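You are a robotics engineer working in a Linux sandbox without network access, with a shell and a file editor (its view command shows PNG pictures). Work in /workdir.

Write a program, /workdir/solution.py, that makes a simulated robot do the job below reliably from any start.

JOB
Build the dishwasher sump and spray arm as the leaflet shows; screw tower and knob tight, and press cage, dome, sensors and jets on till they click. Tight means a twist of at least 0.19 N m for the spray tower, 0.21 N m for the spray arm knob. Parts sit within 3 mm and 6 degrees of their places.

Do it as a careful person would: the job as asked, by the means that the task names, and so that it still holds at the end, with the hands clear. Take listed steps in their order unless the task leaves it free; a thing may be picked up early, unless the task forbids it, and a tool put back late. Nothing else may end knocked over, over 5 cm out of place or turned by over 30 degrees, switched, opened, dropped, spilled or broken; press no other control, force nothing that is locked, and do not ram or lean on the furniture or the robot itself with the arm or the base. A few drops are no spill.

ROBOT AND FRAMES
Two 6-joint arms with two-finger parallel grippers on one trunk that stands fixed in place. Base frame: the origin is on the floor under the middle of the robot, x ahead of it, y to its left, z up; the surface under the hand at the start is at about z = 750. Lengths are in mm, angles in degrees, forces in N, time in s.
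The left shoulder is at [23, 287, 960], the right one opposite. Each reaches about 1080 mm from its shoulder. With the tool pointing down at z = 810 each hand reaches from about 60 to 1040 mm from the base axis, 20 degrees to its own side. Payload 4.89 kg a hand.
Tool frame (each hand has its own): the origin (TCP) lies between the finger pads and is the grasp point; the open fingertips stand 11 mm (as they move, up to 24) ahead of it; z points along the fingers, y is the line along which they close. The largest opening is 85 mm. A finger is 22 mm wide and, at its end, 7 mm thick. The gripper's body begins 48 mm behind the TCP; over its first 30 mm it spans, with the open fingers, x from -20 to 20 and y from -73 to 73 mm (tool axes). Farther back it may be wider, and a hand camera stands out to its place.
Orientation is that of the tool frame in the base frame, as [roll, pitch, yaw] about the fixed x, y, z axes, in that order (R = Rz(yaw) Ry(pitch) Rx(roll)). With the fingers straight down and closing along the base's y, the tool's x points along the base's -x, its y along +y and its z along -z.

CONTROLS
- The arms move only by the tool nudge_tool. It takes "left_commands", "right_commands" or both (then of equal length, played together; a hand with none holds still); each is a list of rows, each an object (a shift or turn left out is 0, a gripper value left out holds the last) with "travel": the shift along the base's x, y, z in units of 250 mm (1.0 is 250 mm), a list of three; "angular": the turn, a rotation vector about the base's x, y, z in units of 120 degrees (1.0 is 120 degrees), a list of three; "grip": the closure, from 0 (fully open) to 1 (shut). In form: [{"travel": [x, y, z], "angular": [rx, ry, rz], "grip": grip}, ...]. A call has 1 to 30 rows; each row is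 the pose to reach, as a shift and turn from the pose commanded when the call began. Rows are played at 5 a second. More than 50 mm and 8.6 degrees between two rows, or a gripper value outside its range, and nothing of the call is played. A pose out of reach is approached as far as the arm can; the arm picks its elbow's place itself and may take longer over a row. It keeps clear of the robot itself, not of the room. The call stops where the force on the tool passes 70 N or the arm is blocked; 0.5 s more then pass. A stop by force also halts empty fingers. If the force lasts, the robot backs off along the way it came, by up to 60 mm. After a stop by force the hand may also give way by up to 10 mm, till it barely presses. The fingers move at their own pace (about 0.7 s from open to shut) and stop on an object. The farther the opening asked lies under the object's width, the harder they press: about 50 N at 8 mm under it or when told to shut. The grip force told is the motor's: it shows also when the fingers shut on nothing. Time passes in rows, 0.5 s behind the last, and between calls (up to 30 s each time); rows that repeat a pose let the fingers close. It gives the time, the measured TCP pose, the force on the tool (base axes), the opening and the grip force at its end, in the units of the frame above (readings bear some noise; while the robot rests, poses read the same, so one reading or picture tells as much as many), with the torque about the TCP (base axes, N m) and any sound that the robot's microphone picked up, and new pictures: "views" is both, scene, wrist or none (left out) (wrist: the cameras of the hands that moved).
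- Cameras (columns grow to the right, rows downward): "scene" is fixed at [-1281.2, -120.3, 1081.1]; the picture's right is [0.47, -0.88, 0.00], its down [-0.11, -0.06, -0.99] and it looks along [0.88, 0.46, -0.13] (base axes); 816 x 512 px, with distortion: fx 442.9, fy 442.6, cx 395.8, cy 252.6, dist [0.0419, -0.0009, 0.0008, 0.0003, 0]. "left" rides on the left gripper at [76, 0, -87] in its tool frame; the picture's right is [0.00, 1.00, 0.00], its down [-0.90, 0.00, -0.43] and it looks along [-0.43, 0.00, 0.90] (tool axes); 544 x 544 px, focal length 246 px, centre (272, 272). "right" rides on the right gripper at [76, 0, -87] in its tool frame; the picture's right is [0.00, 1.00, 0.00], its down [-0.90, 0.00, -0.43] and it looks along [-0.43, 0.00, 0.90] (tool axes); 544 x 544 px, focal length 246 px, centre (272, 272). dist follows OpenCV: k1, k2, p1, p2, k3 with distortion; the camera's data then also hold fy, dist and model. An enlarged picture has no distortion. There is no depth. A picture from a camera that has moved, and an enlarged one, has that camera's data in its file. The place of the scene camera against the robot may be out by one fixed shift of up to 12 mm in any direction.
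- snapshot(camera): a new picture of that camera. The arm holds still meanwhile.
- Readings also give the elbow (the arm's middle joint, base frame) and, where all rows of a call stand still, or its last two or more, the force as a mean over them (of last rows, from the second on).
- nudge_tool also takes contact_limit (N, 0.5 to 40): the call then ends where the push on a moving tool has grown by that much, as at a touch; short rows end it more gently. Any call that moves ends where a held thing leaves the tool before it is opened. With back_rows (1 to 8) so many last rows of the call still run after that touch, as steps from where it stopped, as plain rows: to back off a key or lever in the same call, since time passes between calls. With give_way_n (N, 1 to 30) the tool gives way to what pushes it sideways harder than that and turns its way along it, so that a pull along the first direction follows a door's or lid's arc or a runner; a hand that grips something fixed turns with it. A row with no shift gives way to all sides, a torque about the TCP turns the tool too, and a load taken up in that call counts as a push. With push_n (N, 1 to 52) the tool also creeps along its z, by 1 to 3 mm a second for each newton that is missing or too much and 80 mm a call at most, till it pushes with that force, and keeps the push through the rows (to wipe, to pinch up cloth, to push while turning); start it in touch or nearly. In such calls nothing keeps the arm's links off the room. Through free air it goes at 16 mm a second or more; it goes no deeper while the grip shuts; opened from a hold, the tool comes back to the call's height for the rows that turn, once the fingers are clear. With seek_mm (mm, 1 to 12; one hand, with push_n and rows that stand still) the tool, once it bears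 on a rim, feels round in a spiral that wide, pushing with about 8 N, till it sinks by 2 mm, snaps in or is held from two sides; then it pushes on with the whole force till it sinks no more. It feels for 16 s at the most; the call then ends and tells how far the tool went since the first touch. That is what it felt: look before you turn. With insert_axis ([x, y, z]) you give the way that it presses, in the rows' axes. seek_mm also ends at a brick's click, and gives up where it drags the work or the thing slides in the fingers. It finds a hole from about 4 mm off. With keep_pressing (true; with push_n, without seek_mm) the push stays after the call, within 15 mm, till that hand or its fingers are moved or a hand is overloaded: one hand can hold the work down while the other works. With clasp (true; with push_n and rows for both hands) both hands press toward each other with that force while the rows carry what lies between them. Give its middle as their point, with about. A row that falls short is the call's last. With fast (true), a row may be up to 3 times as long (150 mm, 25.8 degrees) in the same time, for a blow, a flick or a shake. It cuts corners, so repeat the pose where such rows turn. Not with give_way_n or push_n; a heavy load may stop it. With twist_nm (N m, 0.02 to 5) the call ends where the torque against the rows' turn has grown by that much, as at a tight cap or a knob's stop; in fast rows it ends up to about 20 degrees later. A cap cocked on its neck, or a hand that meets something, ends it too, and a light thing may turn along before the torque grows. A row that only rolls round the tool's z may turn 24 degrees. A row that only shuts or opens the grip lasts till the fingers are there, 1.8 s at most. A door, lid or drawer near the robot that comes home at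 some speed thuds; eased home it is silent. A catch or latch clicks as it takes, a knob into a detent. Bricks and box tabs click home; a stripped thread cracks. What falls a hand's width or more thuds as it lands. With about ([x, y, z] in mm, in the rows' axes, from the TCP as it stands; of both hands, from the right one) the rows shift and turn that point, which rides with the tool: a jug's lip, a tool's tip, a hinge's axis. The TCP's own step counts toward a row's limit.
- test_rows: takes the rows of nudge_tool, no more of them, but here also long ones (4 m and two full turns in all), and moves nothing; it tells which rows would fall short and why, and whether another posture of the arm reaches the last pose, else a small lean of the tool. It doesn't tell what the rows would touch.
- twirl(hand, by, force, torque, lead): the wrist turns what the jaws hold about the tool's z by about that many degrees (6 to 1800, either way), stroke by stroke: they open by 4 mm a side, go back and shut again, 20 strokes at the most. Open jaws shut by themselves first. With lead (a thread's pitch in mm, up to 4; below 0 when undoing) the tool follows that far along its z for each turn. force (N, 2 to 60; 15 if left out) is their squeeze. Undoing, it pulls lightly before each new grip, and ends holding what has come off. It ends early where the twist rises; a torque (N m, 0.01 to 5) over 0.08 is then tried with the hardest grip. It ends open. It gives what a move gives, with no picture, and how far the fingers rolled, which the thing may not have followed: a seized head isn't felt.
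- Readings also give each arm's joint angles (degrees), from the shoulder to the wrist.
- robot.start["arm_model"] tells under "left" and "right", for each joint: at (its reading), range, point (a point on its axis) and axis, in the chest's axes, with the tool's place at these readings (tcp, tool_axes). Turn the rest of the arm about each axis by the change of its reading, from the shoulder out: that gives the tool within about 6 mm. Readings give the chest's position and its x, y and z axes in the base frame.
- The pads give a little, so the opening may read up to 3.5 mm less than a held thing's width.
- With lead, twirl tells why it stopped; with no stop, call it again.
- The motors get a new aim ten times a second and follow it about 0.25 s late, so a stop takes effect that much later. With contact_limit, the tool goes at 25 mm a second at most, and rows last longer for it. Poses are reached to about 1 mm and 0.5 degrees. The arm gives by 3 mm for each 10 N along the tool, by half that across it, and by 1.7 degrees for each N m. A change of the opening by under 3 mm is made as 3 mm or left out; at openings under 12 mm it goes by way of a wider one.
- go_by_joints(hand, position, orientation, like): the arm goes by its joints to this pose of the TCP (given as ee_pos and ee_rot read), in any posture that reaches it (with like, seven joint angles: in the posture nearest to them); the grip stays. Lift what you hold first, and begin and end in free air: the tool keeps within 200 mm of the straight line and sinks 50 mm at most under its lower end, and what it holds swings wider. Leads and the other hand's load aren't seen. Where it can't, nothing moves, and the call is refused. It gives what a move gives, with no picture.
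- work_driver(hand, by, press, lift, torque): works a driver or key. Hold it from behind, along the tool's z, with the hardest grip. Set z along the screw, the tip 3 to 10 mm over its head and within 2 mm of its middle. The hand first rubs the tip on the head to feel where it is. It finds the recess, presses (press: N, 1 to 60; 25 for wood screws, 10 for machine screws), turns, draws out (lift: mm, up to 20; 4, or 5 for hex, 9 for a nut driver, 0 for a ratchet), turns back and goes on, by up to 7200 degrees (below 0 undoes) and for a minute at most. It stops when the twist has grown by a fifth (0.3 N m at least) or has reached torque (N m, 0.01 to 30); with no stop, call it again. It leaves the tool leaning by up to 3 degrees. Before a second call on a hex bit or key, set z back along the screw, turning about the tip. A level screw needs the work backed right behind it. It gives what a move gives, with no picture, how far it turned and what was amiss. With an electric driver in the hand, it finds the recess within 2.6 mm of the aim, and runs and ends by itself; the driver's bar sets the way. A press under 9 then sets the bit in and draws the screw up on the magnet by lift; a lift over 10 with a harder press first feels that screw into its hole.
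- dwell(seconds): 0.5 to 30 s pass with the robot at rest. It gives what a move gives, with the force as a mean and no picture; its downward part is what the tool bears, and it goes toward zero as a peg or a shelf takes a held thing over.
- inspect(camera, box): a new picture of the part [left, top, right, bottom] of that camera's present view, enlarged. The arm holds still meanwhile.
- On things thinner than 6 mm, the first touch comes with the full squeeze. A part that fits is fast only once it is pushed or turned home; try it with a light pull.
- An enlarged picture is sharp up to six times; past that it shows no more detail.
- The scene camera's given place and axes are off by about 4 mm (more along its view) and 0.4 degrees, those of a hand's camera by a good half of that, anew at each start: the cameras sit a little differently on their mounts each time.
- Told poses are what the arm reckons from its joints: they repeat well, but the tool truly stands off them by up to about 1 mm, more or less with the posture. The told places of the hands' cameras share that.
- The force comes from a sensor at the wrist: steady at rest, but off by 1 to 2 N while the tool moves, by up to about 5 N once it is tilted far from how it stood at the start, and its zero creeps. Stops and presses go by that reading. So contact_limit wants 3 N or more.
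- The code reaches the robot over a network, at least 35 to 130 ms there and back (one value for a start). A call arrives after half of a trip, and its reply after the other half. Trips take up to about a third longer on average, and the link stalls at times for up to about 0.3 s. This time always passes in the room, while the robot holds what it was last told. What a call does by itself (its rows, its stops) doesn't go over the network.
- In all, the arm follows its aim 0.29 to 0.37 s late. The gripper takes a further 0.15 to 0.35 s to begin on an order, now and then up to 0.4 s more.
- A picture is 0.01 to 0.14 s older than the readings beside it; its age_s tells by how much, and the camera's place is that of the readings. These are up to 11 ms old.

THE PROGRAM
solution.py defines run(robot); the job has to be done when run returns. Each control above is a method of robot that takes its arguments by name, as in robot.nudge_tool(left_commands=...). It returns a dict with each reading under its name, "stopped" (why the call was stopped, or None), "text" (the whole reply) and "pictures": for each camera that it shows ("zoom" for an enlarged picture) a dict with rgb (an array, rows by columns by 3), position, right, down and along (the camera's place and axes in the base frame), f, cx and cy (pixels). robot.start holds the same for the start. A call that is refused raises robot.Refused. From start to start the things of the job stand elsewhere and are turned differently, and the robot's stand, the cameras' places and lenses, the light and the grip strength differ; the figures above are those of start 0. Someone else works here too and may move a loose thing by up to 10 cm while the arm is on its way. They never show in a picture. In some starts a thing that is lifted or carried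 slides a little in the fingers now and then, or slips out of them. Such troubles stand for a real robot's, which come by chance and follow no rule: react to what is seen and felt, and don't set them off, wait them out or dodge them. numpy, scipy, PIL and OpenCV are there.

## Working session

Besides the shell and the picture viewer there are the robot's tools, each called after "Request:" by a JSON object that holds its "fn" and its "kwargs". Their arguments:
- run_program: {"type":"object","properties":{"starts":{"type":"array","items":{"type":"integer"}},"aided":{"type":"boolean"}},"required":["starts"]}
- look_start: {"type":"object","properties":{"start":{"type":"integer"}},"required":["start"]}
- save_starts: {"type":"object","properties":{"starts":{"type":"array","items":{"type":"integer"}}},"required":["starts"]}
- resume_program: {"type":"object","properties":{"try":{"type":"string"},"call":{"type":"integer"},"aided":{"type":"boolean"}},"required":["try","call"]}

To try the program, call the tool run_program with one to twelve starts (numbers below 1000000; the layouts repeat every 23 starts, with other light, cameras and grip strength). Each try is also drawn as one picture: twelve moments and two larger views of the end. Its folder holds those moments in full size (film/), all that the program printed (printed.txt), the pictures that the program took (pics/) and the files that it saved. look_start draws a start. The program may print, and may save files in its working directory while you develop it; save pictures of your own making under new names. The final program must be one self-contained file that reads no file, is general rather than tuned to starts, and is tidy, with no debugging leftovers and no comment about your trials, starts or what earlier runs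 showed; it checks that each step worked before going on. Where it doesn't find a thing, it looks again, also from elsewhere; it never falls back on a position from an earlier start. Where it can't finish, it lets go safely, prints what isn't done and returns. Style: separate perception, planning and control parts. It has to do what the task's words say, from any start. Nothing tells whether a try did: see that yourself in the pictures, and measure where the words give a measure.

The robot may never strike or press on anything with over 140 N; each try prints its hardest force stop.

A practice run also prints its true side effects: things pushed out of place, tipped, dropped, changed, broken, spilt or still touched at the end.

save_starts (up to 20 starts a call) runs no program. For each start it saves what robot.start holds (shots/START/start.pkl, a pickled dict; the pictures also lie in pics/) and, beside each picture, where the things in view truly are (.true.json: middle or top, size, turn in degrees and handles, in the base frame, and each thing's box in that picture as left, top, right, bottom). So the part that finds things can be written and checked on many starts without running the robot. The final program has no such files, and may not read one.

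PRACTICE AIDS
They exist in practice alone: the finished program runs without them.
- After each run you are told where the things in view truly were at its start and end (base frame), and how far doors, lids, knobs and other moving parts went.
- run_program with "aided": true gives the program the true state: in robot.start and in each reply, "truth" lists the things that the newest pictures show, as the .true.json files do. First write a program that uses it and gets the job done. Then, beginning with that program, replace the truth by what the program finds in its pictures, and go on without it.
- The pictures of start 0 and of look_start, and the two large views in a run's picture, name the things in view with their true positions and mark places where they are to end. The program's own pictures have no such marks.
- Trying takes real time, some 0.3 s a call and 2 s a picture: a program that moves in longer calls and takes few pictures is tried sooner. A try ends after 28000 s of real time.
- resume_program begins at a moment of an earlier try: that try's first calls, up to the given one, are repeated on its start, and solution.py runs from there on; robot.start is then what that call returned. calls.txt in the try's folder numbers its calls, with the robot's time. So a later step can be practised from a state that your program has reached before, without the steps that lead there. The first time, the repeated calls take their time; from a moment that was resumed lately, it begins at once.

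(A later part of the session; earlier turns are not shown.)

```bash
cd /workdir; cat src/f_control.py
```

```text
from e_planning import *  # DEV
# ======================================================================================
# Control
# ======================================================================================


class Setback(Exception):
    """A step has gone wrong; it may work after a new look."""


class Hand:
    """One arm with its gripper and camera."""

    def __init__(self, robot, side):
        self.robot, self.side, self.clicks = robot, side, 0
        self.read(robot.start)
        self.aim = self.pose
        chest = shift(robot.start["chest position"])
        chest[:3, :3] = np.array(robot.start["chest axes"]).T
        self.linkage = Linkage(robot.start["arm_model"][side], chest)
        self.camera = Camera(robot.start["pictures"][side], self.pose)

    def read(self, reply):
        self.pose = shift(reply[self.side + "_ee_pos"])
        self.pose[:3, :3] = Rotation.from_euler("xyz", reply[self.side + "_ee_rot"], degrees=True).as_matrix()
        self.opening = reply[self.side + "_grip_width"]
        self.force = np.array(reply.get(self.side + "_mean force", reply[self.side + "_wrist_force"]))
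        self.torque = np.array(reply[self.side + "_torque"])
        self.clicks += sum(row.count("snap") + row.count("click")
                           for row in reply["text"].splitlines() if row.startswith("heard"))

    def commands(self, poses, opening=None):
        rows = [{"travel": ((origin(pose) - origin(self.aim)) / 250).tolist(),
                 "angular": (rotation_vector(pose @ inverse(self.aim)) / 120).tolist()} for pose in poses]
        if opening is not None:
            for row in rows:
                row["grip"] = float(np.clip(1 - opening / FULL_OPENING, 0, 1))
        return {self.side + "_commands": rows}

    def play(self, poses, opening=None, **options):
        """Goes through poses; tells whether it got to the last one without a stop."""
        for first in range(0, len(poses), 20):
            batch = poses[first:first + 20]
            reply = self.robot.nudge_tool(**self.commands(batch, opening), **options)
            self.read(reply)
            self.aim = self.pose if reply["stopped"] else batch[-1]
            if reply["stopped"]:
                return False
        return True

    def move(self, *targets, step=40, rest=1, **options):
        """Goes to poses in straight lines, and rests at each for some rows."""
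        return self.play([pose for start, end in zip([self.aim, *targets], targets)
                          for pose in self.linkage.between(start, end, step, 8) + [end] * rest], **options)

    def lower(self, height, step=2, limit=4):
        """Goes straight down to a measured height, unless it touches something first."""
        return self.move(shift(Z * (height - self.pose[2, 3])) @ self.aim, step=step, rest=0, contact_limit=limit)

    def lift(self, distance):
        """Goes straight up, slowly, into free air."""
        goal = shift(Z * distance) @ self.aim
        if not self.move(goal, step=10, rest=2) and np.linalg.norm(self.force) < 25:
            self.move(goal, step=10, rest=2)
        self.aim = self.pose

    def settle(self, target, point):
        """Trims the aim till a point of the tool is measured, seen from above, where a nearby pose has it."""
        self.move(shift(carry(target, point) - carry(self.pose, point)) @ turn(
            rotation_vector(target @ inverse(self.pose)), carry(self.aim, point)) @ self.aim, step=10)
        for _ in range(4):
            miss = (carry(target, point) - carry(self.pose, point)) * (1, 1, 0)
            if np.linalg.norm(miss) < 0.3:
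                break
            self.play([shift(0.8 * miss) @ self.aim] * 2)

    def set_opening(self, opening):
        self.play([self.aim], opening)

    def look(self, point, radius):
        """An enlarged view of a ball around a point."""
        size, local = self.camera.size, carry(inverse(self.pose @ self.camera.mount), point)
        stretch = np.linalg.norm(local) / local[2] ** 2
        half = int(np.clip(self.camera.focal * radius * stretch, size / 12, size / 2))
        middle = np.clip(size / 2 + self.camera.focal * local[:2] / local[2], half, size - half).astype(int)
        box = [*(middle - half).tolist(), *(middle + half).tolist()]
        picture = self.robot.inspect(camera=self.side, box=box)["pictures"]["zoom"]
        return View(picture, self.camera, self.pose, self.opening)


class Worker:
    """What one hand can do in the scene: look, take, seat, press and screw."""

    def __init__(self, hand, scene):
        self.hand, self.scene = hand, scene
        self.planner = Planner(scene, hand.linkage, hand.camera)
        self.part = self.grip = self.seen = None

    def check_load(self):
        """Notes where the held part is, or that it has left the fingers."""
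        part = self.part
        if part:
            part.body.pose = self.hand.pose @ self.grip.pose
            if self.hand.opening < self.grip.width - 4:
                self.part = None
                part.lose()
                raise Setback("it slipped out of the fingers")

    def travel(self, target, opening=None):
        hand = self.hand
        step = origin(target) - origin(hand.aim)
        if np.linalg.norm(step[:2]) < 6 and np.linalg.norm(rotation_vector(target @ inverse(hand.aim))) < 6:
            way = [target]
        else:
            way = self.planner.route(hand.aim, target, max(hand.opening, opening or 0), self.part and self.part.body)
        if opening is not None and abs(opening - hand.opening) > 1:
            if len(way) > 1:
                hand.move(way.pop(0), rest=0)
            hand.set_opening(opening)
        arrived = hand.move(*way, target, step=30 if self.part else 40)
        hand.aim = hand.pose
        self.check_load()
        if not arrived or np.linalg.norm(origin(target) - origin(hand.pose)) > 6:
            self.planner.failed.append(target)
            raise Setback("the arm did not get to its goal")

    def observe(self, point, height, radius, slant=0, yaw=None):
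        tool = self.planner.viewpoint(point, height, self.hand.opening, slant, yaw)
        if tool is None:
            raise Setback("there is no room to look at it")
        self.travel(tool)
        return self.hand.look(point, radius)

    def park(self):
        self.travel(tool_pose(PARKING[self.hand.side], 0))

    def calibrate(self):
        """Looks at the housing from four sides to learn how the camera sits; tells how well that fits."""
        centre, views = origin(self.scene.housing.pose) + Z * 50, []
        for height, yaw, slant, lean in ((200, 125, 0, -10), (190, 35, 35, 15), (200, -55, 0, -10), (300, 0, -10, 0)):
            tool = self.planner.sighting(centre, height, self.scene.forward + yaw, slant, lean)
            self.travel(self.planner.eased(tool, centre))
            views.append(self.hand.look(centre, 115))
        return calibrate(self.scene.housing, views)

    def locate(self, part):
        """Looks at a loose part from above, and from the side too unless it plainly stands upright."""
        shape, centre = part.kind.shape, part.body.middle
        view = self.observe(centre, max(200, 1.4 * shape.radius), max(110, shape.radius + 20))
        self.scene.update(view, centre, 110, part)
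        if not part.body:
            raise Setback("it is not where it was")
        others = self.scene.bodies(part.body)
        if tilt(part.body.pose) > 1 or match(part.body, view, others) < 0.45:
            centre, radius = part.body.middle, max(35, 1.5 * shape.reach)
            views = [self.observe(centre, 140 + shape.reach, radius)]
            yaw = self.planner.linkage.split(self.hand.pose)[1]
            views.append(self.observe(centre, 120 + shape.reach, radius, 35, yaw + 45))
            if not self.scene.examine(part, views):
                self.scene.doubt(part)
                raise Setback("a closer look does not show it")

    def home_in(self, part, tool):
        """Looks at a part that is about to be taken, and gives the tool pose that suits where it is now."""
        before = Body(part.kind.shape, part.body.pose)
        view = self.hand.look(part.body.middle, np.clip(1.3 * before.shape.reach, 40, 120))
        score = follow(part.kind, part.body, view, self.scene.bodies(part.body))
        note("home in", score, part.body.middle - before.middle, heading(part.body.pose @ inverse(before.pose)))  # DEV
        if score < 0.2 or np.linalg.norm(part.body.middle - before.middle) > 3.5:
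            part.body.pose = before.pose
            self.scene.doubt(part)
            raise Setback("it has moved")
        return part.body.pose @ inverse(before.pose) @ tool

    def pick(self, part, to_seat):
        """Takes a loose part: so that it can be seated, if that is wanted and can be done, else to put it down."""
        hand = self.hand
        plan = to_seat and part.upright and self.planner.best_grip(part, True) or self.planner.best_grip(part, False)
        if not plan:
            self.shove(part)
            raise Setback("there was no room for the fingers")
        tool, grip = plan
        tips = Z * fingertip(grip.width)
        clearance = part.body.points[:, 2].max() + 18 - carry(tool, tips)[2]
        self.travel(shift(Z * clearance) @ tool, grip.opening)
        tool = self.home_in(part, tool)
        hand.settle(shift(Z * clearance) @ tool, tips)
        if not hand.lower(tool[2, 3], 4, 5) and hand.pose[2, 3] > tool[2, 3] + 1.5:
            self.planner.failed.append(tool)
            raise Setback("the fingers met something on the way down")
        tool = self.home_in(part, tool)
        if np.linalg.norm((carry(tool, tips) - carry(hand.pose, tips))[:2]) > 1:
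            hand.settle(tool, tips)
        hand.set_opening(0)
        note("gripped", hand.opening, grip.width, hand.force)  # DEV
        if not -3.5 < hand.opening - grip.width < 2:
            hand.set_opening(grip.opening)
            self.planner.failed.append(tool)
            raise Setback("the fingers did not close on it as they should")
        grip.pose = shift(carry(inverse(hand.pose) @ tool, tips) * (1, 0, 1) - tips) @ grip.pose
        self.part, self.grip, self.seen, part.state = part, grip, grip.pose, "held"
        self.check_load()
        self.check_grip(self.look_at_load(), 1.5)
        hand.lift(clearance)
        self.check_load()

    def shove(self, part):
        """Pushes a part that cannot be taken where it is to a place with more room, if there is a way."""
        hand, plan = self.hand, self.planner.shoving(part)
        if plan:
            tool, way = plan
            self.travel(shift(Z * 40) @ tool, 0)
            hand.settle(shift(Z * 40) @ tool, Z * fingertip(0))
            if hand.lower(tool[2, 3], 4, 5):
                hand.move(shift(way) @ hand.aim, step=4, contact_limit=5)
                part.body.pose = shift(0.9 * (origin(hand.pose) - origin(tool)) * (1, 1, 0)) @ part.body.pose
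                hand.move(shift(-4 * unit(way)) @ hand.aim)
            hand.lift(40)

    def look_at_load(self):
        return self.hand.look(self.part.body.middle, np.clip(1.3 * self.part.kind.shape.reach, 55, 120))

    def check_grip(self, view, tolerance=0.8):
        """Sees whether the held part has slid between the pads; tells whether it has."""
        kind = self.part.kind
        score, pose = fit_in_hand(kind, view, self.seen)
        slide = seen_apart(kind.shape, view, view.tool @ pose, view.tool @ self.seen)
        note("in hand", score, slide, origin(pose) - origin(self.grip.pose), rotation_vector(pose @ inverse(self.grip.pose)))  # DEV
        slid = score > 0.25 and slide > tolerance
        if slid:
            self.grip.pose = pose @ inverse(self.seen) @ self.grip.pose
        if slid or score > 0.25 and self.seen is self.grip.pose:
            self.seen = pose
        spin = heading(inverse(self.grip.pose) @ pose)
        if kind.period and score > 0.25 and abs(spin) > 2:
            self.grip.pose, self.seen = self.grip.pose @ turn(Z * spin), pose
        self.check_load()
        return slid

    def release(self):
        """Lets go of the held part and rises clear of it."""
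        part, self.part = self.part, None
        self.hand.set_opening(self.grip.opening)
        self.hand.lift(part.body.points[:, 2].max() + 30 - carry(self.hand.pose, Z * fingertip(self.grip.width))[2])

    def put_down(self):
        """Puts the held part down on a free spot of a tray."""
        part, hand = self.part, self.hand
        for _ in range(3):
            points = self.scene.obstacles(part.body)
            _, tool, rise = self.planner.set_down(part, self.grip, self.planner.free_spots(part, points), points)
            if tool is None:
                raise Setback("there is no room to put it down")
            self.travel(shift(Z * (rise + 15)) @ tool)
            if not self.check_grip(self.look_at_load(), 1.5):
                break
        hand.lower(tool[2, 3] + (rise or -1.5))
        self.check_load()
        self.release()
        if tilt(part.body.pose) < part.kind.shape.tipping or part.kind.shape is BALL:
            self.scene.stand(part.body)
        part.state = "loose"

    def find_housing(self):
        """Looks for the housing, and for the spray arm on it, from high above."""
        scene = self.scene
        for yaw in (0, 60, -60):
            view = self.observe(origin(scene.housing.pose) + Z * 60, 310, 240, 5, scene.forward + yaw)
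            if (scene.follow_housing(view) or scene.follow_housing(view, anywhere=True)) \
                    and (scene.arm.mount is None or scene.follow_arm(view, anywhere=True)):
                return
        raise Setback("the housing does not show")

    def follow_base(self, part, view):
        if not (self.scene.follow_arm if part in self.scene.jets else self.scene.follow_housing)(view):
            self.find_housing()
            return False
        return True

    def seating(self, part):
        """The tool's pose with the held part at its place, and how high over that the hand has to let go."""
        _, tool, rise = self.planner.seat(part, self.grip, self.scene.obstacles(part.body), part.kind.rest + 5)
        if tool is None:
            self.put_down()
            raise Setback("it has to be taken anew")
        return tool, rise

    def approach(self, part):
        """Brings the held part close over its place, with a look from higher up and one from there."""
        scene, hand = self.scene, self.hand
        tops = [other.body.points[:, 2].max() + 15 for other in scene.parts if other.mount is not None]
        clearance = max([scene.table + TRAVEL_HEIGHT + 8, *tops]) - scene.home(part)[2, 3]
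        self.travel(shift(Z * clearance) @ self.seating(part)[0])
        self.follow_base(part, hand.look(scene.base(part).middle, scene.base(part).shape.radius + 10))
        for _ in range(4):
            hover = shift(Z * (part.kind.entry + 4)) @ self.seating(part)[0]
            self.travel(hover)
            view = self.look_at_load()
            self.check_grip(view)
            if self.follow_base(part, view):
                tool, rise = self.seating(part)
                goal, foot = shift(Z * (part.kind.entry + 4)) @ tool, origin(self.grip.pose)
                if np.linalg.norm(carry(goal, foot) - carry(hover, foot)) < 3 \
                        and np.linalg.norm(rotation_vector(goal @ inverse(hover))) < 3:
                    hand.settle(goal, foot)
                    self.check_load()
                    return tool, rise
        raise Setback("it does not stay in line with its place")

    def insert(self, kind, home, rest):
        """Lowers the held part toward a height over its home, feeling for its guide if need be; gives the height."""
        hand = self.hand
        bottom = home + rest - (12 if kind.fit == "jet" else 0 if rest > kind.rest else 3 if kind.rest else 1.2)
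        highest = home + max(rest + 2.5, (kind.entry - 4) * (kind.fit == "push"))
        hand.lower(bottom)
        note("inserted", hand.pose[2, 3] - home, rest, hand.force)  # DEV
        self.check_load()
        if hand.pose[2, 3] > home + rest + 2.5:
            hand.lower(home + rest - 1, 1, 10)
            note("pushed", hand.pose[2, 3] - home, hand.force)  # DEV
            self.check_load()
        if hand.pose[2, 3] > highest:
            hand.play([hand.aim] * 2, push_n=10, seek_mm=3, insert_axis=[0, 0, -1])
            note("sought", hand.pose[2, 3] - home, hand.force)  # DEV
            hand.move(shift(Z * 0.3 * max(0, hand.force[2])) @ hand.aim)
            hand.aim = hand.pose
            hand.lower(min(bottom, hand.pose[2, 3] - 1))
            self.check_load()
        if hand.pose[2, 3] > highest:
            hand.lift(kind.entry + 15)
            self.check_load()
            raise Setback("it does not go into its place")
        return hand.pose[2, 3] - home

    def seat(self, part):
        """Puts the held part into its place and lets go."""
        kind = part.kind
        tool, rise = self.approach(part)
        height = self.insert(kind, tool[2, 3], max(kind.rest, rise))
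        pose = inverse(self.scene.base(part).pose) @ part.body.pose
        part.mount = shift(part.place) @ shift(Z * (height if kind.fit == "push" else kind.rest)) @ turn(Z * heading(pose))
        part.state = "seated"
        if kind.fit == "screw":
            self.stroke(part)
        self.release()
        self.scene.restack()

    def check_seat(self, part):
        """Looks whether a part sits in its place; if not, it counts as loose again."""
        scene, pose = self.scene, None
        radius = np.clip(part.kind.shape.reach + 25, 60, 230)
        for slant, yaw in ((0, 0), (10, -40), (30, 50)):
            if yaw or part.kind.period or np.linalg.norm(origin(self.hand.pose) - part.body.middle) > 150:
                view = self.observe(part.body.middle, 150 + radius / 2, radius, slant, scene.forward + yaw)
            else:
                view = self.hand.look(part.body.middle, radius)
            if scene.follow_arm(view, bool(yaw)) if part is scene.arm else self.follow_base(part, view):
                pose = scene.seen_on_seat(part, view)
            if pose is not None:
                break
        if pose is None:
            part.lose()
            raise Setback("it does not show in its place")
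        offset = inverse(scene.home(part)) @ pose
        askew = abs(wrap(heading(offset), part.kind.period)) if part.kind.period and part is not scene.arm else 0
        if np.linalg.norm(offset[:2, 3]) > 2.5 or askew > 4.5:
            part.state, part.mount, part.body.pose = "loose", None, pose
            raise Setback("it sits askew")

    def press(self, part):
        """Presses a seated part home with the fingertips, harder and harder, till it clicks or is down."""
        hand = self.hand
        tool, opening = self.planner.pressing(part)
        if tool is None:
            raise Setback("there is no room to press it")
        rest = max(0, part.mount[2, 3] - part.place[2])
        self.travel(shift(Z * (rest + 10)) @ tool, opening)
        hand.lower(tool[2, 3] - 4)
        for force in (25, 40, 52):
            hand.play([hand.aim] * 7, push_n=force)
            height = hand.pose[2, 3] - tool[2, 3]
            note("pressed", force, height, hand.force, hand.clicks)  # DEV
            home = hand.clicks > 0 if part.kind.fit == "click" else height < (0.5 if force < 40 else 1.5)
            if home or not -5 < height < rest + 5:
                break
        hand.lift(45)
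        if not home or abs(height) > 3:
            raise Setback("it has not gone home")

    def stroke(self, part):
        """Screws the held part on, down its thread, as far as the wrist goes; tells whether it has met its seat."""
        hand, start = self.hand, self.hand.aim
        linkage, twist = hand.linkage, hand.torque[2]
        yaw = linkage.split(hand.pose)[1]
        span = yaw - linkage.bearing(origin(start)) + STROKE
        poses = [shift(-Z * (1 + part.kind.pitch * angle / 360)) @ turn(-Z * angle, origin(start)) @ start
                 for angle in np.linspace(0, span, math.ceil(span / 8) + 1)[1:]]
        free = all(hand.play(poses[first:first + 20], twist_nm=0.12) and hand.torque[2] - twist < 0.13
                   for first in range(0, len(poses), 20))
        part.turned += yaw - linkage.split(hand.pose)[1]
        note("stroke", part.turned, free, hand.torque[2] - twist, hand.force, hand.pose[2, 3] - start[2, 3])  # DEV
        return not free

    def take_on_axis(self, tool, width, opening):
        """Closes the fingers to an opening on a part that turns on the tower; gives the twist that the free hand read."""
        hand = self.hand
        if np.linalg.norm(origin(tool) - origin(hand.pose)) > 10:
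            self.travel(shift(Z * 65) @ tool, width + 12)
        else:
            hand.move(shift(origin(hand.aim) - origin(tool)) @ tool)
        hand.settle(shift(Z * (hand.pose[2, 3] - tool[2, 3])) @ tool, np.zeros(3))
        down = hand.lower(tool[2, 3], 4, 6) or hand.pose[2, 3] < tool[2, 3] + 2
        zero = hand.torque[2]
        if down:
            hand.set_opening(opening)
        if not down or abs(hand.opening - width) > 3:
            hand.set_opening(width + 12)
            hand.lift(65)
            raise Setback("the fingers do not get hold of it")
        return zero

    def run_down(self, part):
        """Screws a seated part on with a light grip, stroke by stroke, till it meets its seat."""
        kind, width, stops = part.kind, part.kind.holds[0].width, 0
        for _ in range(10):
            self.take_on_axis(self.planner.screw_grip(part, STROKE), width, width - 2)
            met = self.stroke(part)
            self.hand.set_opening(width + 12)
            stops += met
            if met and part.turned > kind.thread - 250 or stops > 3:
                break
        self.hand.lift(65)
        if not met or part.turned < kind.thread - 400:
            raise Setback("it does not run down its thread")

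    def tighten(self, part):
        """Turns a part on in small steps, bearing down on the housing, till the twist is well over its mark."""
        hand, width, mark = self.hand, part.kind.holds[0].width, part.kind.twist
        zero = self.take_on_axis(self.planner.screw_grip(part, 60), width, 0)
        hand.move(shift(-Z * 4) @ hand.aim)
        twists = []
        while len(twists) < 60:
            hand.play([turn(-Z * 2, origin(hand.aim)) @ hand.aim] * 2)
            twists.append(hand.torque[2] - zero)
            firm = sum(twist > 1.35 * mark for twist in twists)
            if twists[-1] > 0.42 or firm > 12 or len(twists) > 20 and max(twists) < 0.1:
                break
        note("tighten", np.array(twists) * 100, hand.force, hand.look(origin(hand.pose), 120) and "")  # DEV
        hand.move(shift(Z * 4) @ hand.aim)
        hand.set_opening(width + 12)
        hand.lift(65)
        if max(twists) < 1.35 * mark:
            raise Setback("it does not get tight")


class Pair:
    """What takes both hands, one at each blade of the spray arm."""

    def __init__(self, workers):
        self.workers, self.scene = workers, workers[0].scene
        self.hands = [worker.hand for worker in workers]

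    def play(self, paths, opening=None):
        """Takes both hands through as many poses each; tells whether that went without a stop."""
        for first in range(0, len(paths[0]), 30):
            batches, commands = [path[first:first + 30] for path in paths], {}
            for hand, batch in zip(self.hands, batches):
                commands.update(hand.commands(batch, opening))
            reply = self.hands[0].robot.nudge_tool(**commands)
            for hand, batch in zip(self.hands, batches):
                hand.read(reply)
                hand.aim = hand.pose if reply["stopped"] else batch[-1]
            if reply["stopped"]:
                return False
        return True

    def lower(self, distances, step=2):
        count = math.ceil(max(map(abs, distances)) / step) or 1
        return self.play([[shift(-Z * distance * min(1, row / count)) @ hand.aim for row in range(1, count + 3)]
                          for hand, distance in zip(self.hands, distances)])

    def set_opening(self, opening):
        self.play([[hand.aim] for hand in self.hands], opening)

    def lift(self):
        self.lower((-55, -55), 5)
        for hand in self.hands:
            hand.aim = hand.pose

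    def loads(self, axis):
        """The torque on both hands about a vertical axis, and the mean of the upward forces on them."""
        twist = sum(np.cross(origin(hand.pose) - axis, hand.force)[2] / 1000 + hand.torque[2] for hand in self.hands)
        return np.array([twist, np.mean([hand.force[2] for hand in self.hands])])

    def drive(self, axis, angle, zero):
        """Turns both hands about an axis; the harder that goes, the more they bear down to keep the housing still."""
        count, depth = math.ceil(abs(angle) / 8), 0
        wanted = 25 if -15 < angle < 0 else 2
        for _ in range(count):
            twist, push = self.loads(axis) - zero
            wanted = max(wanted, min(30 * (twist - 0.3), 30))
            note("drive", twist, push, wanted, depth)  # DEV
            sink = np.clip(0.4 * (wanted - push), -depth, 16 - depth)
            depth += sink
            if not self.play([[shift(-Z * sink) @ turn(Z * share * angle / count, axis) @ hand.aim
                               for share in (0, 0.5, 1)] for hand in self.hands]):
                break
        note("turned", angle, self.loads(axis) - zero, self.loads(axis)[0] - zero[0])  # DEV
        self.lower((-depth, -depth))

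    def turn_arm(self, angle):
        """Turns the spray arm by its blades."""
        scene, width = self.scene, BLADE_HOLD.width
        axis = origin(scene.home(scene.arm))
        tools = [worker.planner.blade_grip(worker.hand.side, angle) for worker in self.workers]
        for worker, tool in zip(self.workers, tools):
            worker.travel(shift(Z * 45) @ tool, width + 16)
            worker.hand.settle(shift(Z * 45) @ tool, np.zeros(3))
        held = all(hand.lower(tool[2, 3], 4, 6) or hand.pose[2, 3] < tool[2, 3] + 2
                   for hand, tool in zip(self.hands, tools))
        zero = self.loads(axis)
        if held:
            self.set_opening(0)
            held = all(abs(hand.opening - width) < 4 for hand in self.hands)
        if held:
            self.drive(axis, angle, zero)
            scene.arm.mount = scene.arm.mount @ turn(Z * angle)
            scene.restack()
        self.set_opening(width + 16)
        self.lift()
        if not held:
            raise Setback("the hands do not get hold of the blades")

    def press(self, jets):
        """Presses two jets that face each other at once, so that neither the spray arm nor the housing tips."""
        self.scene.arm.mount, heights = level(self.scene.arm.mount), []
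        self.scene.restack()
        for worker in self.workers:
            jet = max(jets, key=lambda jet: -SIDES[worker.hand.side] * jet.body.middle[1])
            tool, opening = worker.planner.pressing(jet)
            if tool is None:
                raise Setback("there is no room to press them")
            worker.travel(shift(Z * 20) @ tool, opening)
            worker.hand.clicks = 0
            heights.append(worker.hand.pose[2, 3] - tool[2, 3])
        zero = np.array([hand.force[2] for hand in self.hands])
        self.lower(heights)
        for _ in range(12):
            push, clicks = np.array([hand.force[2] for hand in self.hands]) - zero, self.hands[0].clicks
            note("jets", push, clicks, [hand.pose[2, 3] for hand in self.hands])  # DEV
            if clicks >= 2 or push.min() > 50 or not self.lower(np.clip(0.3 * (53 - push), 0, 2.5)):
                break
        self.lift()
        if self.hands[0].clicks < 2 and push.min() < 48:
            raise Setback("they have not clicked")
```

```bash
cd /workdir; cat src/g_job.py
```

```text
from f_control import *  # DEV
# ======================================================================================
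# The job
# ======================================================================================


class Failure(Exception):
    """The job cannot be finished."""


class Job:
    """The leaflet's steps, each tried till it has worked."""
    TRIES = 10

    def __init__(self, robot):
        self.robot = robot
        self.hands = {side: Hand(robot, side) for side in SIDES}
        self.scene, self.workers, self.busy = None, {}, set(SIDES)

    def worker(self, side):
        """The worker of one side, with the other hand out of its way."""
        for other in self.busy - {side}:
            self.workers[other].park()
        self.busy = {side}
        return self.workers[side]

    def persist(self, what, step, *arguments):
        """Runs a step again after each setback."""
        for attempt in range(self.TRIES):
            try:
                return step(*arguments)
            except Setback as setback:
                print(f"{what}: {setback}; looking again")
                for side in self.busy:
                    self.hands[side].lift(25)
        raise Failure(f"{what} went wrong {self.TRIES} times")

    def sight_housing(self):
        """Finds the housing in the first pictures, or else from other places."""
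        views = [View(self.robot.start["pictures"][side], hand.camera, hand.pose, hand.opening)
                 for side, hand in self.hands.items()]
        for place in ((650, 0), (650, 200), (650, -200), (800, 0), (500, 0), None):
            score, housing = max((find_housing(view, TABLE_HEIGHT) for view in views), key=lambda find: find[0])
            if score > 0.52:
                return housing
            if place:
                left, right = self.hands.values()
                left.move(tool_pose(PARKING["left"], 0))
                right.move(tool_pose((*place, TABLE_HEIGHT + 330), 0), rest=2)
                views = [right.look(carry(right.pose, Z * 300), 1000)]
        raise Failure("the housing is nowhere to be seen")

    def set_up(self):
        """Finds the housing and learns from it how the cameras sit and how high the table is."""
        housing, heights = self.sight_housing(), []
        self.use_scene(Scene(housing))
        for side in SIDES:
            self.persist("calibrating the camera", self.calibrate, side)
            heights.append(housing.pose[2, 3])
        housing.pose[2, 3] = np.mean(heights)
        self.use_scene(Scene(housing))

    def use_scene(self, scene):
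        self.scene = scene
        self.workers = {side: Worker(hand, scene) for side, hand in self.hands.items()}

    def calibrate(self, side):
        score = self.worker(side).calibrate()
        note("calibrated", side, score, origin(self.scene.housing.pose), origin(self.hands[side].camera.mount))  # DEV
        if score < 0.55:
            self.worker(side).find_housing()
            raise Setback("the pictures do not agree")

    def survey(self):
        """Finds the trays, the wall and the parts."""
        scene, sights = self.scene, []
        centre = carry(scene.frame, Y * (BENCH_BACK - 45))
        view = self.worker("right").observe(centre, 330, 260, 20)
        scene.discover([(view, centre, 150)], [scene.arm], scene.UPRIGHT)
        for side in ("right", "left"):
            centre = carry(scene.frame, X * SIDES[side] * TRAY_OFFSET)
            for yaw in (0, 40, -40):
                view = self.worker(side).observe(centre, 360, 205, 5, scene.forward + yaw)
                if side in scene.trays or scene.add_tray(side, view):
                    break
            else:
                raise Setback("a tray does not show")
            sights.append((view, centre, 260))
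        parts = [part for part in scene.parts if part is not scene.arm]
        scene.discover(sights, parts, scene.UPRIGHT)
        scene.discover(sights, parts, scene.FALLEN)

    def sweep(self, part, places, height, reach, slant=0):
        """Looks at places of the bench till a missing part shows; tells whether it has."""
        scene = self.scene
        for place in places:
            centre = np.array([*place[:2], scene.table])
            view = self.worker(scene.side_of(centre)).observe(centre, height, reach, slant)
            scene.update(view, centre, reach, part)
            if part.body:
                return True
        return False

    def search(self, part):
        """Looks for a missing part: where it was last, then all over the bench, then more closely and afresh."""
        scene = self.scene
        wide = carry(scene.frame, [(0, 0, 0), (TRAY_OFFSET, -40, 0), (-TRAY_OFFSET, -40, 0), (0, BENCH_BACK - 60, 0)])
        close = carry(scene.frame, list(itertools.product((330, 180, 0, -180, -330), (-110, 90), (0,))))
        if part.last_seen is not None:
            if self.sweep(part, [part.last_seen], 260, 170):
                return
            wide, close = (sorted(places, key=lambda place: np.linalg.norm(place - part.last_seen))
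                           for places in (wide, close))
        if self.sweep(part, wide, 340, 220):
            return
        for other in scene.parts:
            if other.state == "loose":
                other.lose()
        if self.sweep(part, close, 210, 130):
            return
        scene.doubts.clear()
        if not self.sweep(part, close, 210, 130, 30):
            raise Failure(f"the {part.kind.name} is nowhere to be seen")

    def take(self, part, to_seat):
        """Finds a loose part and takes it; gives the worker that holds it."""
        if not part.body:
            self.search(part)
        worker = self.worker(self.scene.side_of(part.body.middle))
        worker.locate(part)
        worker.pick(part, to_seat)
        return worker

    def fetch(self, part):
        """Takes a loose part so that it can be seated, putting it down in between as often as that needs."""
        for _ in range(4):
            worker = self.take(part, True)
            if worker.grip.direct:
                return
            worker.put_down()
        raise Setback("it does not come to stand upright")

    def clear_away(self, part):
        """Moves a loose part that the spray arm would overhang."""
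        if not part.body:
            self.search(part)
        if room_at(part.body.middle, self.scene.overhang(part)) < 32:
            self.take(part, False).put_down()

    def fit(self, part):
        """Takes a part, seats it, and presses or screws it home. Jets are pressed later, two at a time."""
        scene, fit = self.scene, part.kind.fit
        if part.state != "seated":
            for hand in self.hands.values():
                hand.clicks = 0
        if part.state == "loose":
            self.fetch(part)
        worker = self.worker(min(self.busy))
        if part.state == "held":
            worker.seat(part)
        worker.check_seat(part)
        if fit == "jet":
            return
        if fit == "screw":
            worker.run_down(part)
            if part is scene.knob:
                self.set_arm_back()
            self.worker(worker.hand.side).tighten(part)
        elif fit != "loose":
            worker.press(part)
        part.mount[2, 3] = part.place[2]
        scene.restack()
        part.state = "done"

    def pair(self):
        """Both workers, first the one whose hand is over the bench."""
        sides = sorted(SIDES, key=lambda side: side not in self.busy)
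        self.busy = set(SIDES)
        return Pair([self.workers[side] for side in sides])

    def arm_heading(self):
        """Looks which way the spray arm points on the housing."""
        self.worker(min(self.busy)).find_housing()
        return heading(self.scene.arm.mount)

    def set_arm_back(self):
        """Sees that the spray arm, which still spins freely, stands as far short of its heading as it should."""
        for _ in range(3):
            angle = wrap(self.scene.arm.kind.lead - self.arm_heading(), 180)
            if -10 < angle < 5:
                return
            self.pair().turn_arm(angle)
        raise Setback("the spray arm does not stay where it is put")

    def straighten_arm(self):
        """Turns the clamped spray arm clockwise to its heading, and the knob with it to the end of its thread.

        It is never turned the other way, for that would undo the tower, nor further if the housing turns along.
        """
        arm, housing = self.scene.arm, self.scene.housing
        start = heading(housing.pose)
        for _ in range(4):
            angle = wrap(self.arm_heading() - 85, 180) + 85
            arm.state = "done" if angle < 3 else "seated"
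            if angle < 3 or abs(wrap(heading(housing.pose) - start)) > 20:
                return
            self.pair().turn_arm(-min(angle, 110))
        raise Setback("the spray arm does not follow the hands")

    def press_jets(self, jets):
        for jet in jets:
            if jet.state != "seated":
                self.fit(jet)
        self.worker(min(self.busy)).find_housing()
        self.pair().press(jets)
        for jet in jets:
            jet.state = "done"

    def build(self):
        self.set_up()
        scene = self.scene
        self.persist("looking over the bench", self.survey)
        for part in scene.parts:
            for other in (scene.knob, *scene.jets) if part is scene.arm else ():
                self.persist(f"making room for the {other.kind.name}", self.clear_away, other)
            self.persist(part.kind.name, self.fit, part)
            if part is scene.knob:
                self.persist("setting the spray arm straight", self.straighten_arm)
        for jets in (scene.jets[:2], scene.jets[2:]):
            self.persist("pressing the jets", self.press_jets, jets)
        self.persist("setting the spray arm straight", self.straighten_arm)

    def withdraw(self):
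        """Puts down what is still held and takes the hands away."""
        for worker in self.workers.values():
            try:
                if worker.part:
                    worker.put_down()
                worker.park()
            except (Setback, self.robot.Refused) as trouble:
                print(f"clearing the {worker.hand.side} hand: {trouble}")


def run(robot):
    job = Job(robot)
    try:
        job.build()
    except (Failure, robot.Refused) as trouble:
        print(f"Stopped: {trouble}.")
    job.withdraw()
    parts = job.scene.parts if job.scene else []
    undone = [part.kind.name for part in parts if part.state != "done"] if parts else list(KINDS)
    print("Not done: " + ", ".join(undone) + "." if undone else "All parts are fitted.")
```

```bash
cd /workdir; ls runs/036_start115; for s in 115 122; do echo "=== $s"; cat runs/036_start$s/printed.txt | tail -20; grep -n "== " runs/036_start$s/notes.txt; awk '/== heat/{f=1} f' runs/036_start$s/notes.txt | cut -c1-200 | head -60; done
```

```text
calls.txt
film
film.png
notes.txt
pics
printed.txt
solution.py
start.pkl
state127.pkl
state15.pkl
state156.pkl
state28.pkl
state3.pkl
state36.pkl
state65.pkl
state93.pkl
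views.pkl
=== 115
Stopped: heat sensor went wrong 10 times.
clearing the right hand: the arm did not get to its goal
Not done: heat sensor, turbidity sensor, screen, diverter disc, tower, fine filter, coarse filter, bearing ring, spray arm, knob, orange jet, orange jet, blue jet, blue jet.
calls 197 t 378.4 cpu 127
1:== calibrating the camera call 3 t 7.0 cpu 2
3:== calibrating the camera call 15 t 33.0 cpu 3
5:== looking over the bench call 28 t 60.4 cpu 4
24:== float call 36 t 84.9 cpu 58
36:== ball call 65 t 151.4 cpu 59
48:== dome call 93 t 189.7 cpu 61
62:== cage call 127 t 236.8 cpu 63
77:== heat sensor call 156 t 279.4 cpu 64
== heat sensor call 156 t 279.4 cpu 64
  [164 p43] examined 0.68 [ 310.  -189.   759.4] 179.79 (0.68 0.19 -0.01 -0.01 0.68 0.06 0.04)
  [164 p43] grip heat sensor 40.49 (30 -45.28 45.00 [ 6.  -0.  12.6])
  [168 p44] home in 0.74 [ 0.2 -0.2  0. ] 0.00
  [171 p45] home in 0.52 [-0.1 -0.2  0. ] 0.01
  [172 p45] gripped 18.00 18 [-0.4 -4.8  1.7]
  [173 p46] in hand 0.53 0.11 [ 0.1 -0.1 -0. ] [-0.  -0.1 -0.6]
heat sensor: the arm did not get to its goal; looking again
heat sensor: the arm did not get to its goal; looking again
heat sensor: the arm did not get to its goal; looking again
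heat sensor: the arm did not get to its goal; looking again
heat sensor: the arm did not get to its goal; looking again
heat sensor: the arm did not get to its goal; looking again
heat sensor: the arm did not get to its goal; looking again
heat sensor: the arm did not get to its goal; looking again
heat sensor: the arm did not get to its goal; looking again
heat sensor: the arm did not get to its goal; looking again
Stopped: heat sensor went wrong 10 times.
clearing the right hand: the arm did not get to its goal
Not done: heat sensor, turbidity sensor, screen, diverter disc, tower, fine filter, coarse filter, bearing ring, spray arm, knob, orange jet, orange jet, blue jet, blue jet.
calls 197 t 378.4 cpu 127
=== 122
Stopped: heat sensor went wrong 10 times.
clearing the right hand: the arm did not get to its goal
Not done: heat sensor, turbidity sensor, screen, diverter disc, tower, fine filter, coarse filter, bearing ring, spray arm, knob, orange jet, orange jet, blue jet, blue jet.
calls 193 t 383.0 cpu 74
1:== calibrating the camera call 0 t 0 cpu 2
3:== calibrating the camera call 11 t 25.6 cpu 3
5:== looking over the bench call 24 t 54.8 cpu 3
24:== float call 32 t 80.4 cpu 57
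36:== ball call 57 t 145.8 cpu 59
48:== dome call 84 t 189.1 cpu 62
71:== cage call 123 t 254.4 cpu 64
86:== heat sensor call 151 t 301.4 cpu 65
== heat sensor call 151 t 301.4 cpu 65
  [159 p44] examined 0.57 [ 630.9 -222.1  766.3] 90.44 (0.57 0.13 0.00 -0.01 0.57 0.56 0.06)
  [159 p44] grip heat sensor 22.15 (30 -97.60 0.00 [-16.7   0.   22.5])
  [164 p45] home in 0.63 [ 0.3 -0.3  0. ] 0.11
  [168 p46] home in 0.52 [-0.2  0.   0. ] -0.20
  [169 p46] gripped 17.90 18 [-0.1 -0.2  0.3]
  [170 p47] in hand 0.46 0.23 [-0.2  0.1  0.7] [0.  0.6 0.2]
heat sensor: the arm did not get to its goal; looking again
heat sensor: the arm did not get to its goal; looking again
  [176 p47] >> stops so far: 1, the hardest at 70 N
  [176 p47] >> stopped in row 3 (right hand): the force on the tool passed its limit at 70 N (the readings are from after the stop); the commanded pose is now the measured one
heat sensor: the arm did not get to its goal; looking again
  [177 p47] >> stops so far: 1, the hardest at 70 N
  [178 p47] >> stops so far: 1, the hardest at 70 N
heat sensor: the arm did not get to its goal; looking again
  [179 p47] >> stops so far: 1, the hardest at 70 N
  [180 p47] >> stops so far: 1, the hardest at 70 N
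heat sensor: the arm did not get to its goal; looking again
  [181 p47] >> stops so far: 1, the hardest at 70 N
  [182 p47] >> stops so far: 2, the hardest at 70 N
  [182 p47] >> stopped in row 3 (right hand): the force on the tool passed its limit at 70 N (the readings are from after the stop); the commanded pose is now the measured one
heat sensor: the arm did not get to its goal; looking again
  [183 p47] >> stops so far: 2, the hardest at 70 N
  [184 p47] >> stops so far: 2, the hardest at 70 N
heat sensor: the arm did not get to its goal; looking again
  [185 p47] >> stops so far: 2, the hardest at 70 N
  [186 p47] >> stops so far: 2, the hardest at 70 N
heat sensor: the arm did not get to its goal; looking again
  [187 p47] >> stops so far: 2, the hardest at 70 N
  [188 p47] >> stops so far: 2, the hardest at 70 N
heat sensor: the arm did not get to its goal; looking again
  [189 p47] >> stops so far: 2, the hardest at 70 N
  [190 p47] >> stops so far: 2, the hardest at 70 N
heat sensor: the arm did not get to its goal; looking again
  [191 p47] >> stops so far: 2, the hardest at 70 N
Stopped: heat sensor went wrong 10 times.
  [192 p47] >> stops so far: 2, the hardest at 70 N
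  [193 p47] >> stops so far: 2, the hardest at 70 N
clearing the right hand: the arm did not get to its goal
Not done: heat sensor, turbidity sensor, screen, diverter disc, tower, fine filter, coarse filter, bearing ring, spray arm, knob, orange jet, orange jet, blue jet, blue jet.
calls 193 t 383.0 cpu 74
```

```bash
cd /workdir; sed -n '170,185p' runs/036_start115/calls.txt | cut -c1-400; echo; sed -n '168,185p' runs/036_start122/calls.txt | cut -c1-400; cat dev_tail.py 2>/dev/null | head -5; ls; cat build.py
```

```text
170 333.9 s nudge_tool
171 333.9 s inspect
172 335.2 s nudge_tool
173 335.3 s inspect
174 337.2 s nudge_tool
175 342.2 s nudge_tool
176 343.6 s nudge_tool
177 345.2 s nudge_tool
178 346.9 s nudge_tool
179 348.6 s nudge_tool
180 350.3 s nudge_tool
181 351.9 s nudge_tool
182 353.6 s nudge_tool
183 355.2 s nudge_tool
184 357.0 s nudge_tool
185 358.6 s nudge_tool

168 339.7 s inspect
169 341.4 s nudge_tool
170 341.5 s inspect
171 343.4 s nudge_tool
172 347.9 s nudge_tool
173 349.6 s nudge_tool
174 351.3 s nudge_tool
175 353.0 s nudge_tool
176 354.2 s nudge_tool
177 356.0 s nudge_tool
178 357.8 s nudge_tool
179 359.6 s nudge_tool
180 361.2 s nudge_tool
181 363.0 s nudge_tool
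182 364.1 s nudge_tool
183 365.9 s nudge_tool
184 367.8 s nudge_tool
185 369.5 s nudge_tool
__pycache__
build.py
dev.py
dev_log.py
ed.py
exp1.py
exp10.py
exp11.py
exp12.py
exp2.py
exp3.py
exp4.py
exp5.py
exp6.py
exp7.py
exp8.py
exp9.py
exph.py
fit_h.py
fitdev.py
geo.py
mont.py
pics
runs
shots
show.py
solution.py
src
start0
t1.py
t10.py
t11.py
t12.py
t13.py
t14.py
t15.py
t16.py
t17.py
t18.py
t19.py
t2.py
t20.py
t21.py
t22.py
t23.py
t24.py
t25.py
t26.py
t27.py
t28.py
t29.py
t3.py
t30.py
t31.py
t32.py
t33.py
t34.py
t35.py
t36.py
t4.py
t5.py
t6.py
t7.py
t8.py
t9.py
tmp
truth.py
vis.py
"""build.py [dev [TRY CALL]] -> solution.py"""
import sys,glob
dev=len(sys.argv)>1
out=[]
for f in sorted(glob.glob('/workdir/src/[a-z]_*.py')):
    t=''.join(l for l in open(f) if '# DEV' not in l or (dev and l.lstrip().startswith('note('))).strip('\n')
    out.append(t)
AUTO=[a for a in sys.argv[2:] if a.endswith('.py')]; sys.argv=[a for a in sys.argv if a not in AUTO]
if dev: out.append(f"RESUME = {list(zip(sys.argv[2::2],map(int,sys.argv[3::2]))) or None}\n"+open('/workdir/dev_log.py').read())
out+=[open(a).read() for a in AUTO]
open('/workdir/solution.py','w').write('\n\n\n'.join(out).rstrip('\n')+'\n')
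```

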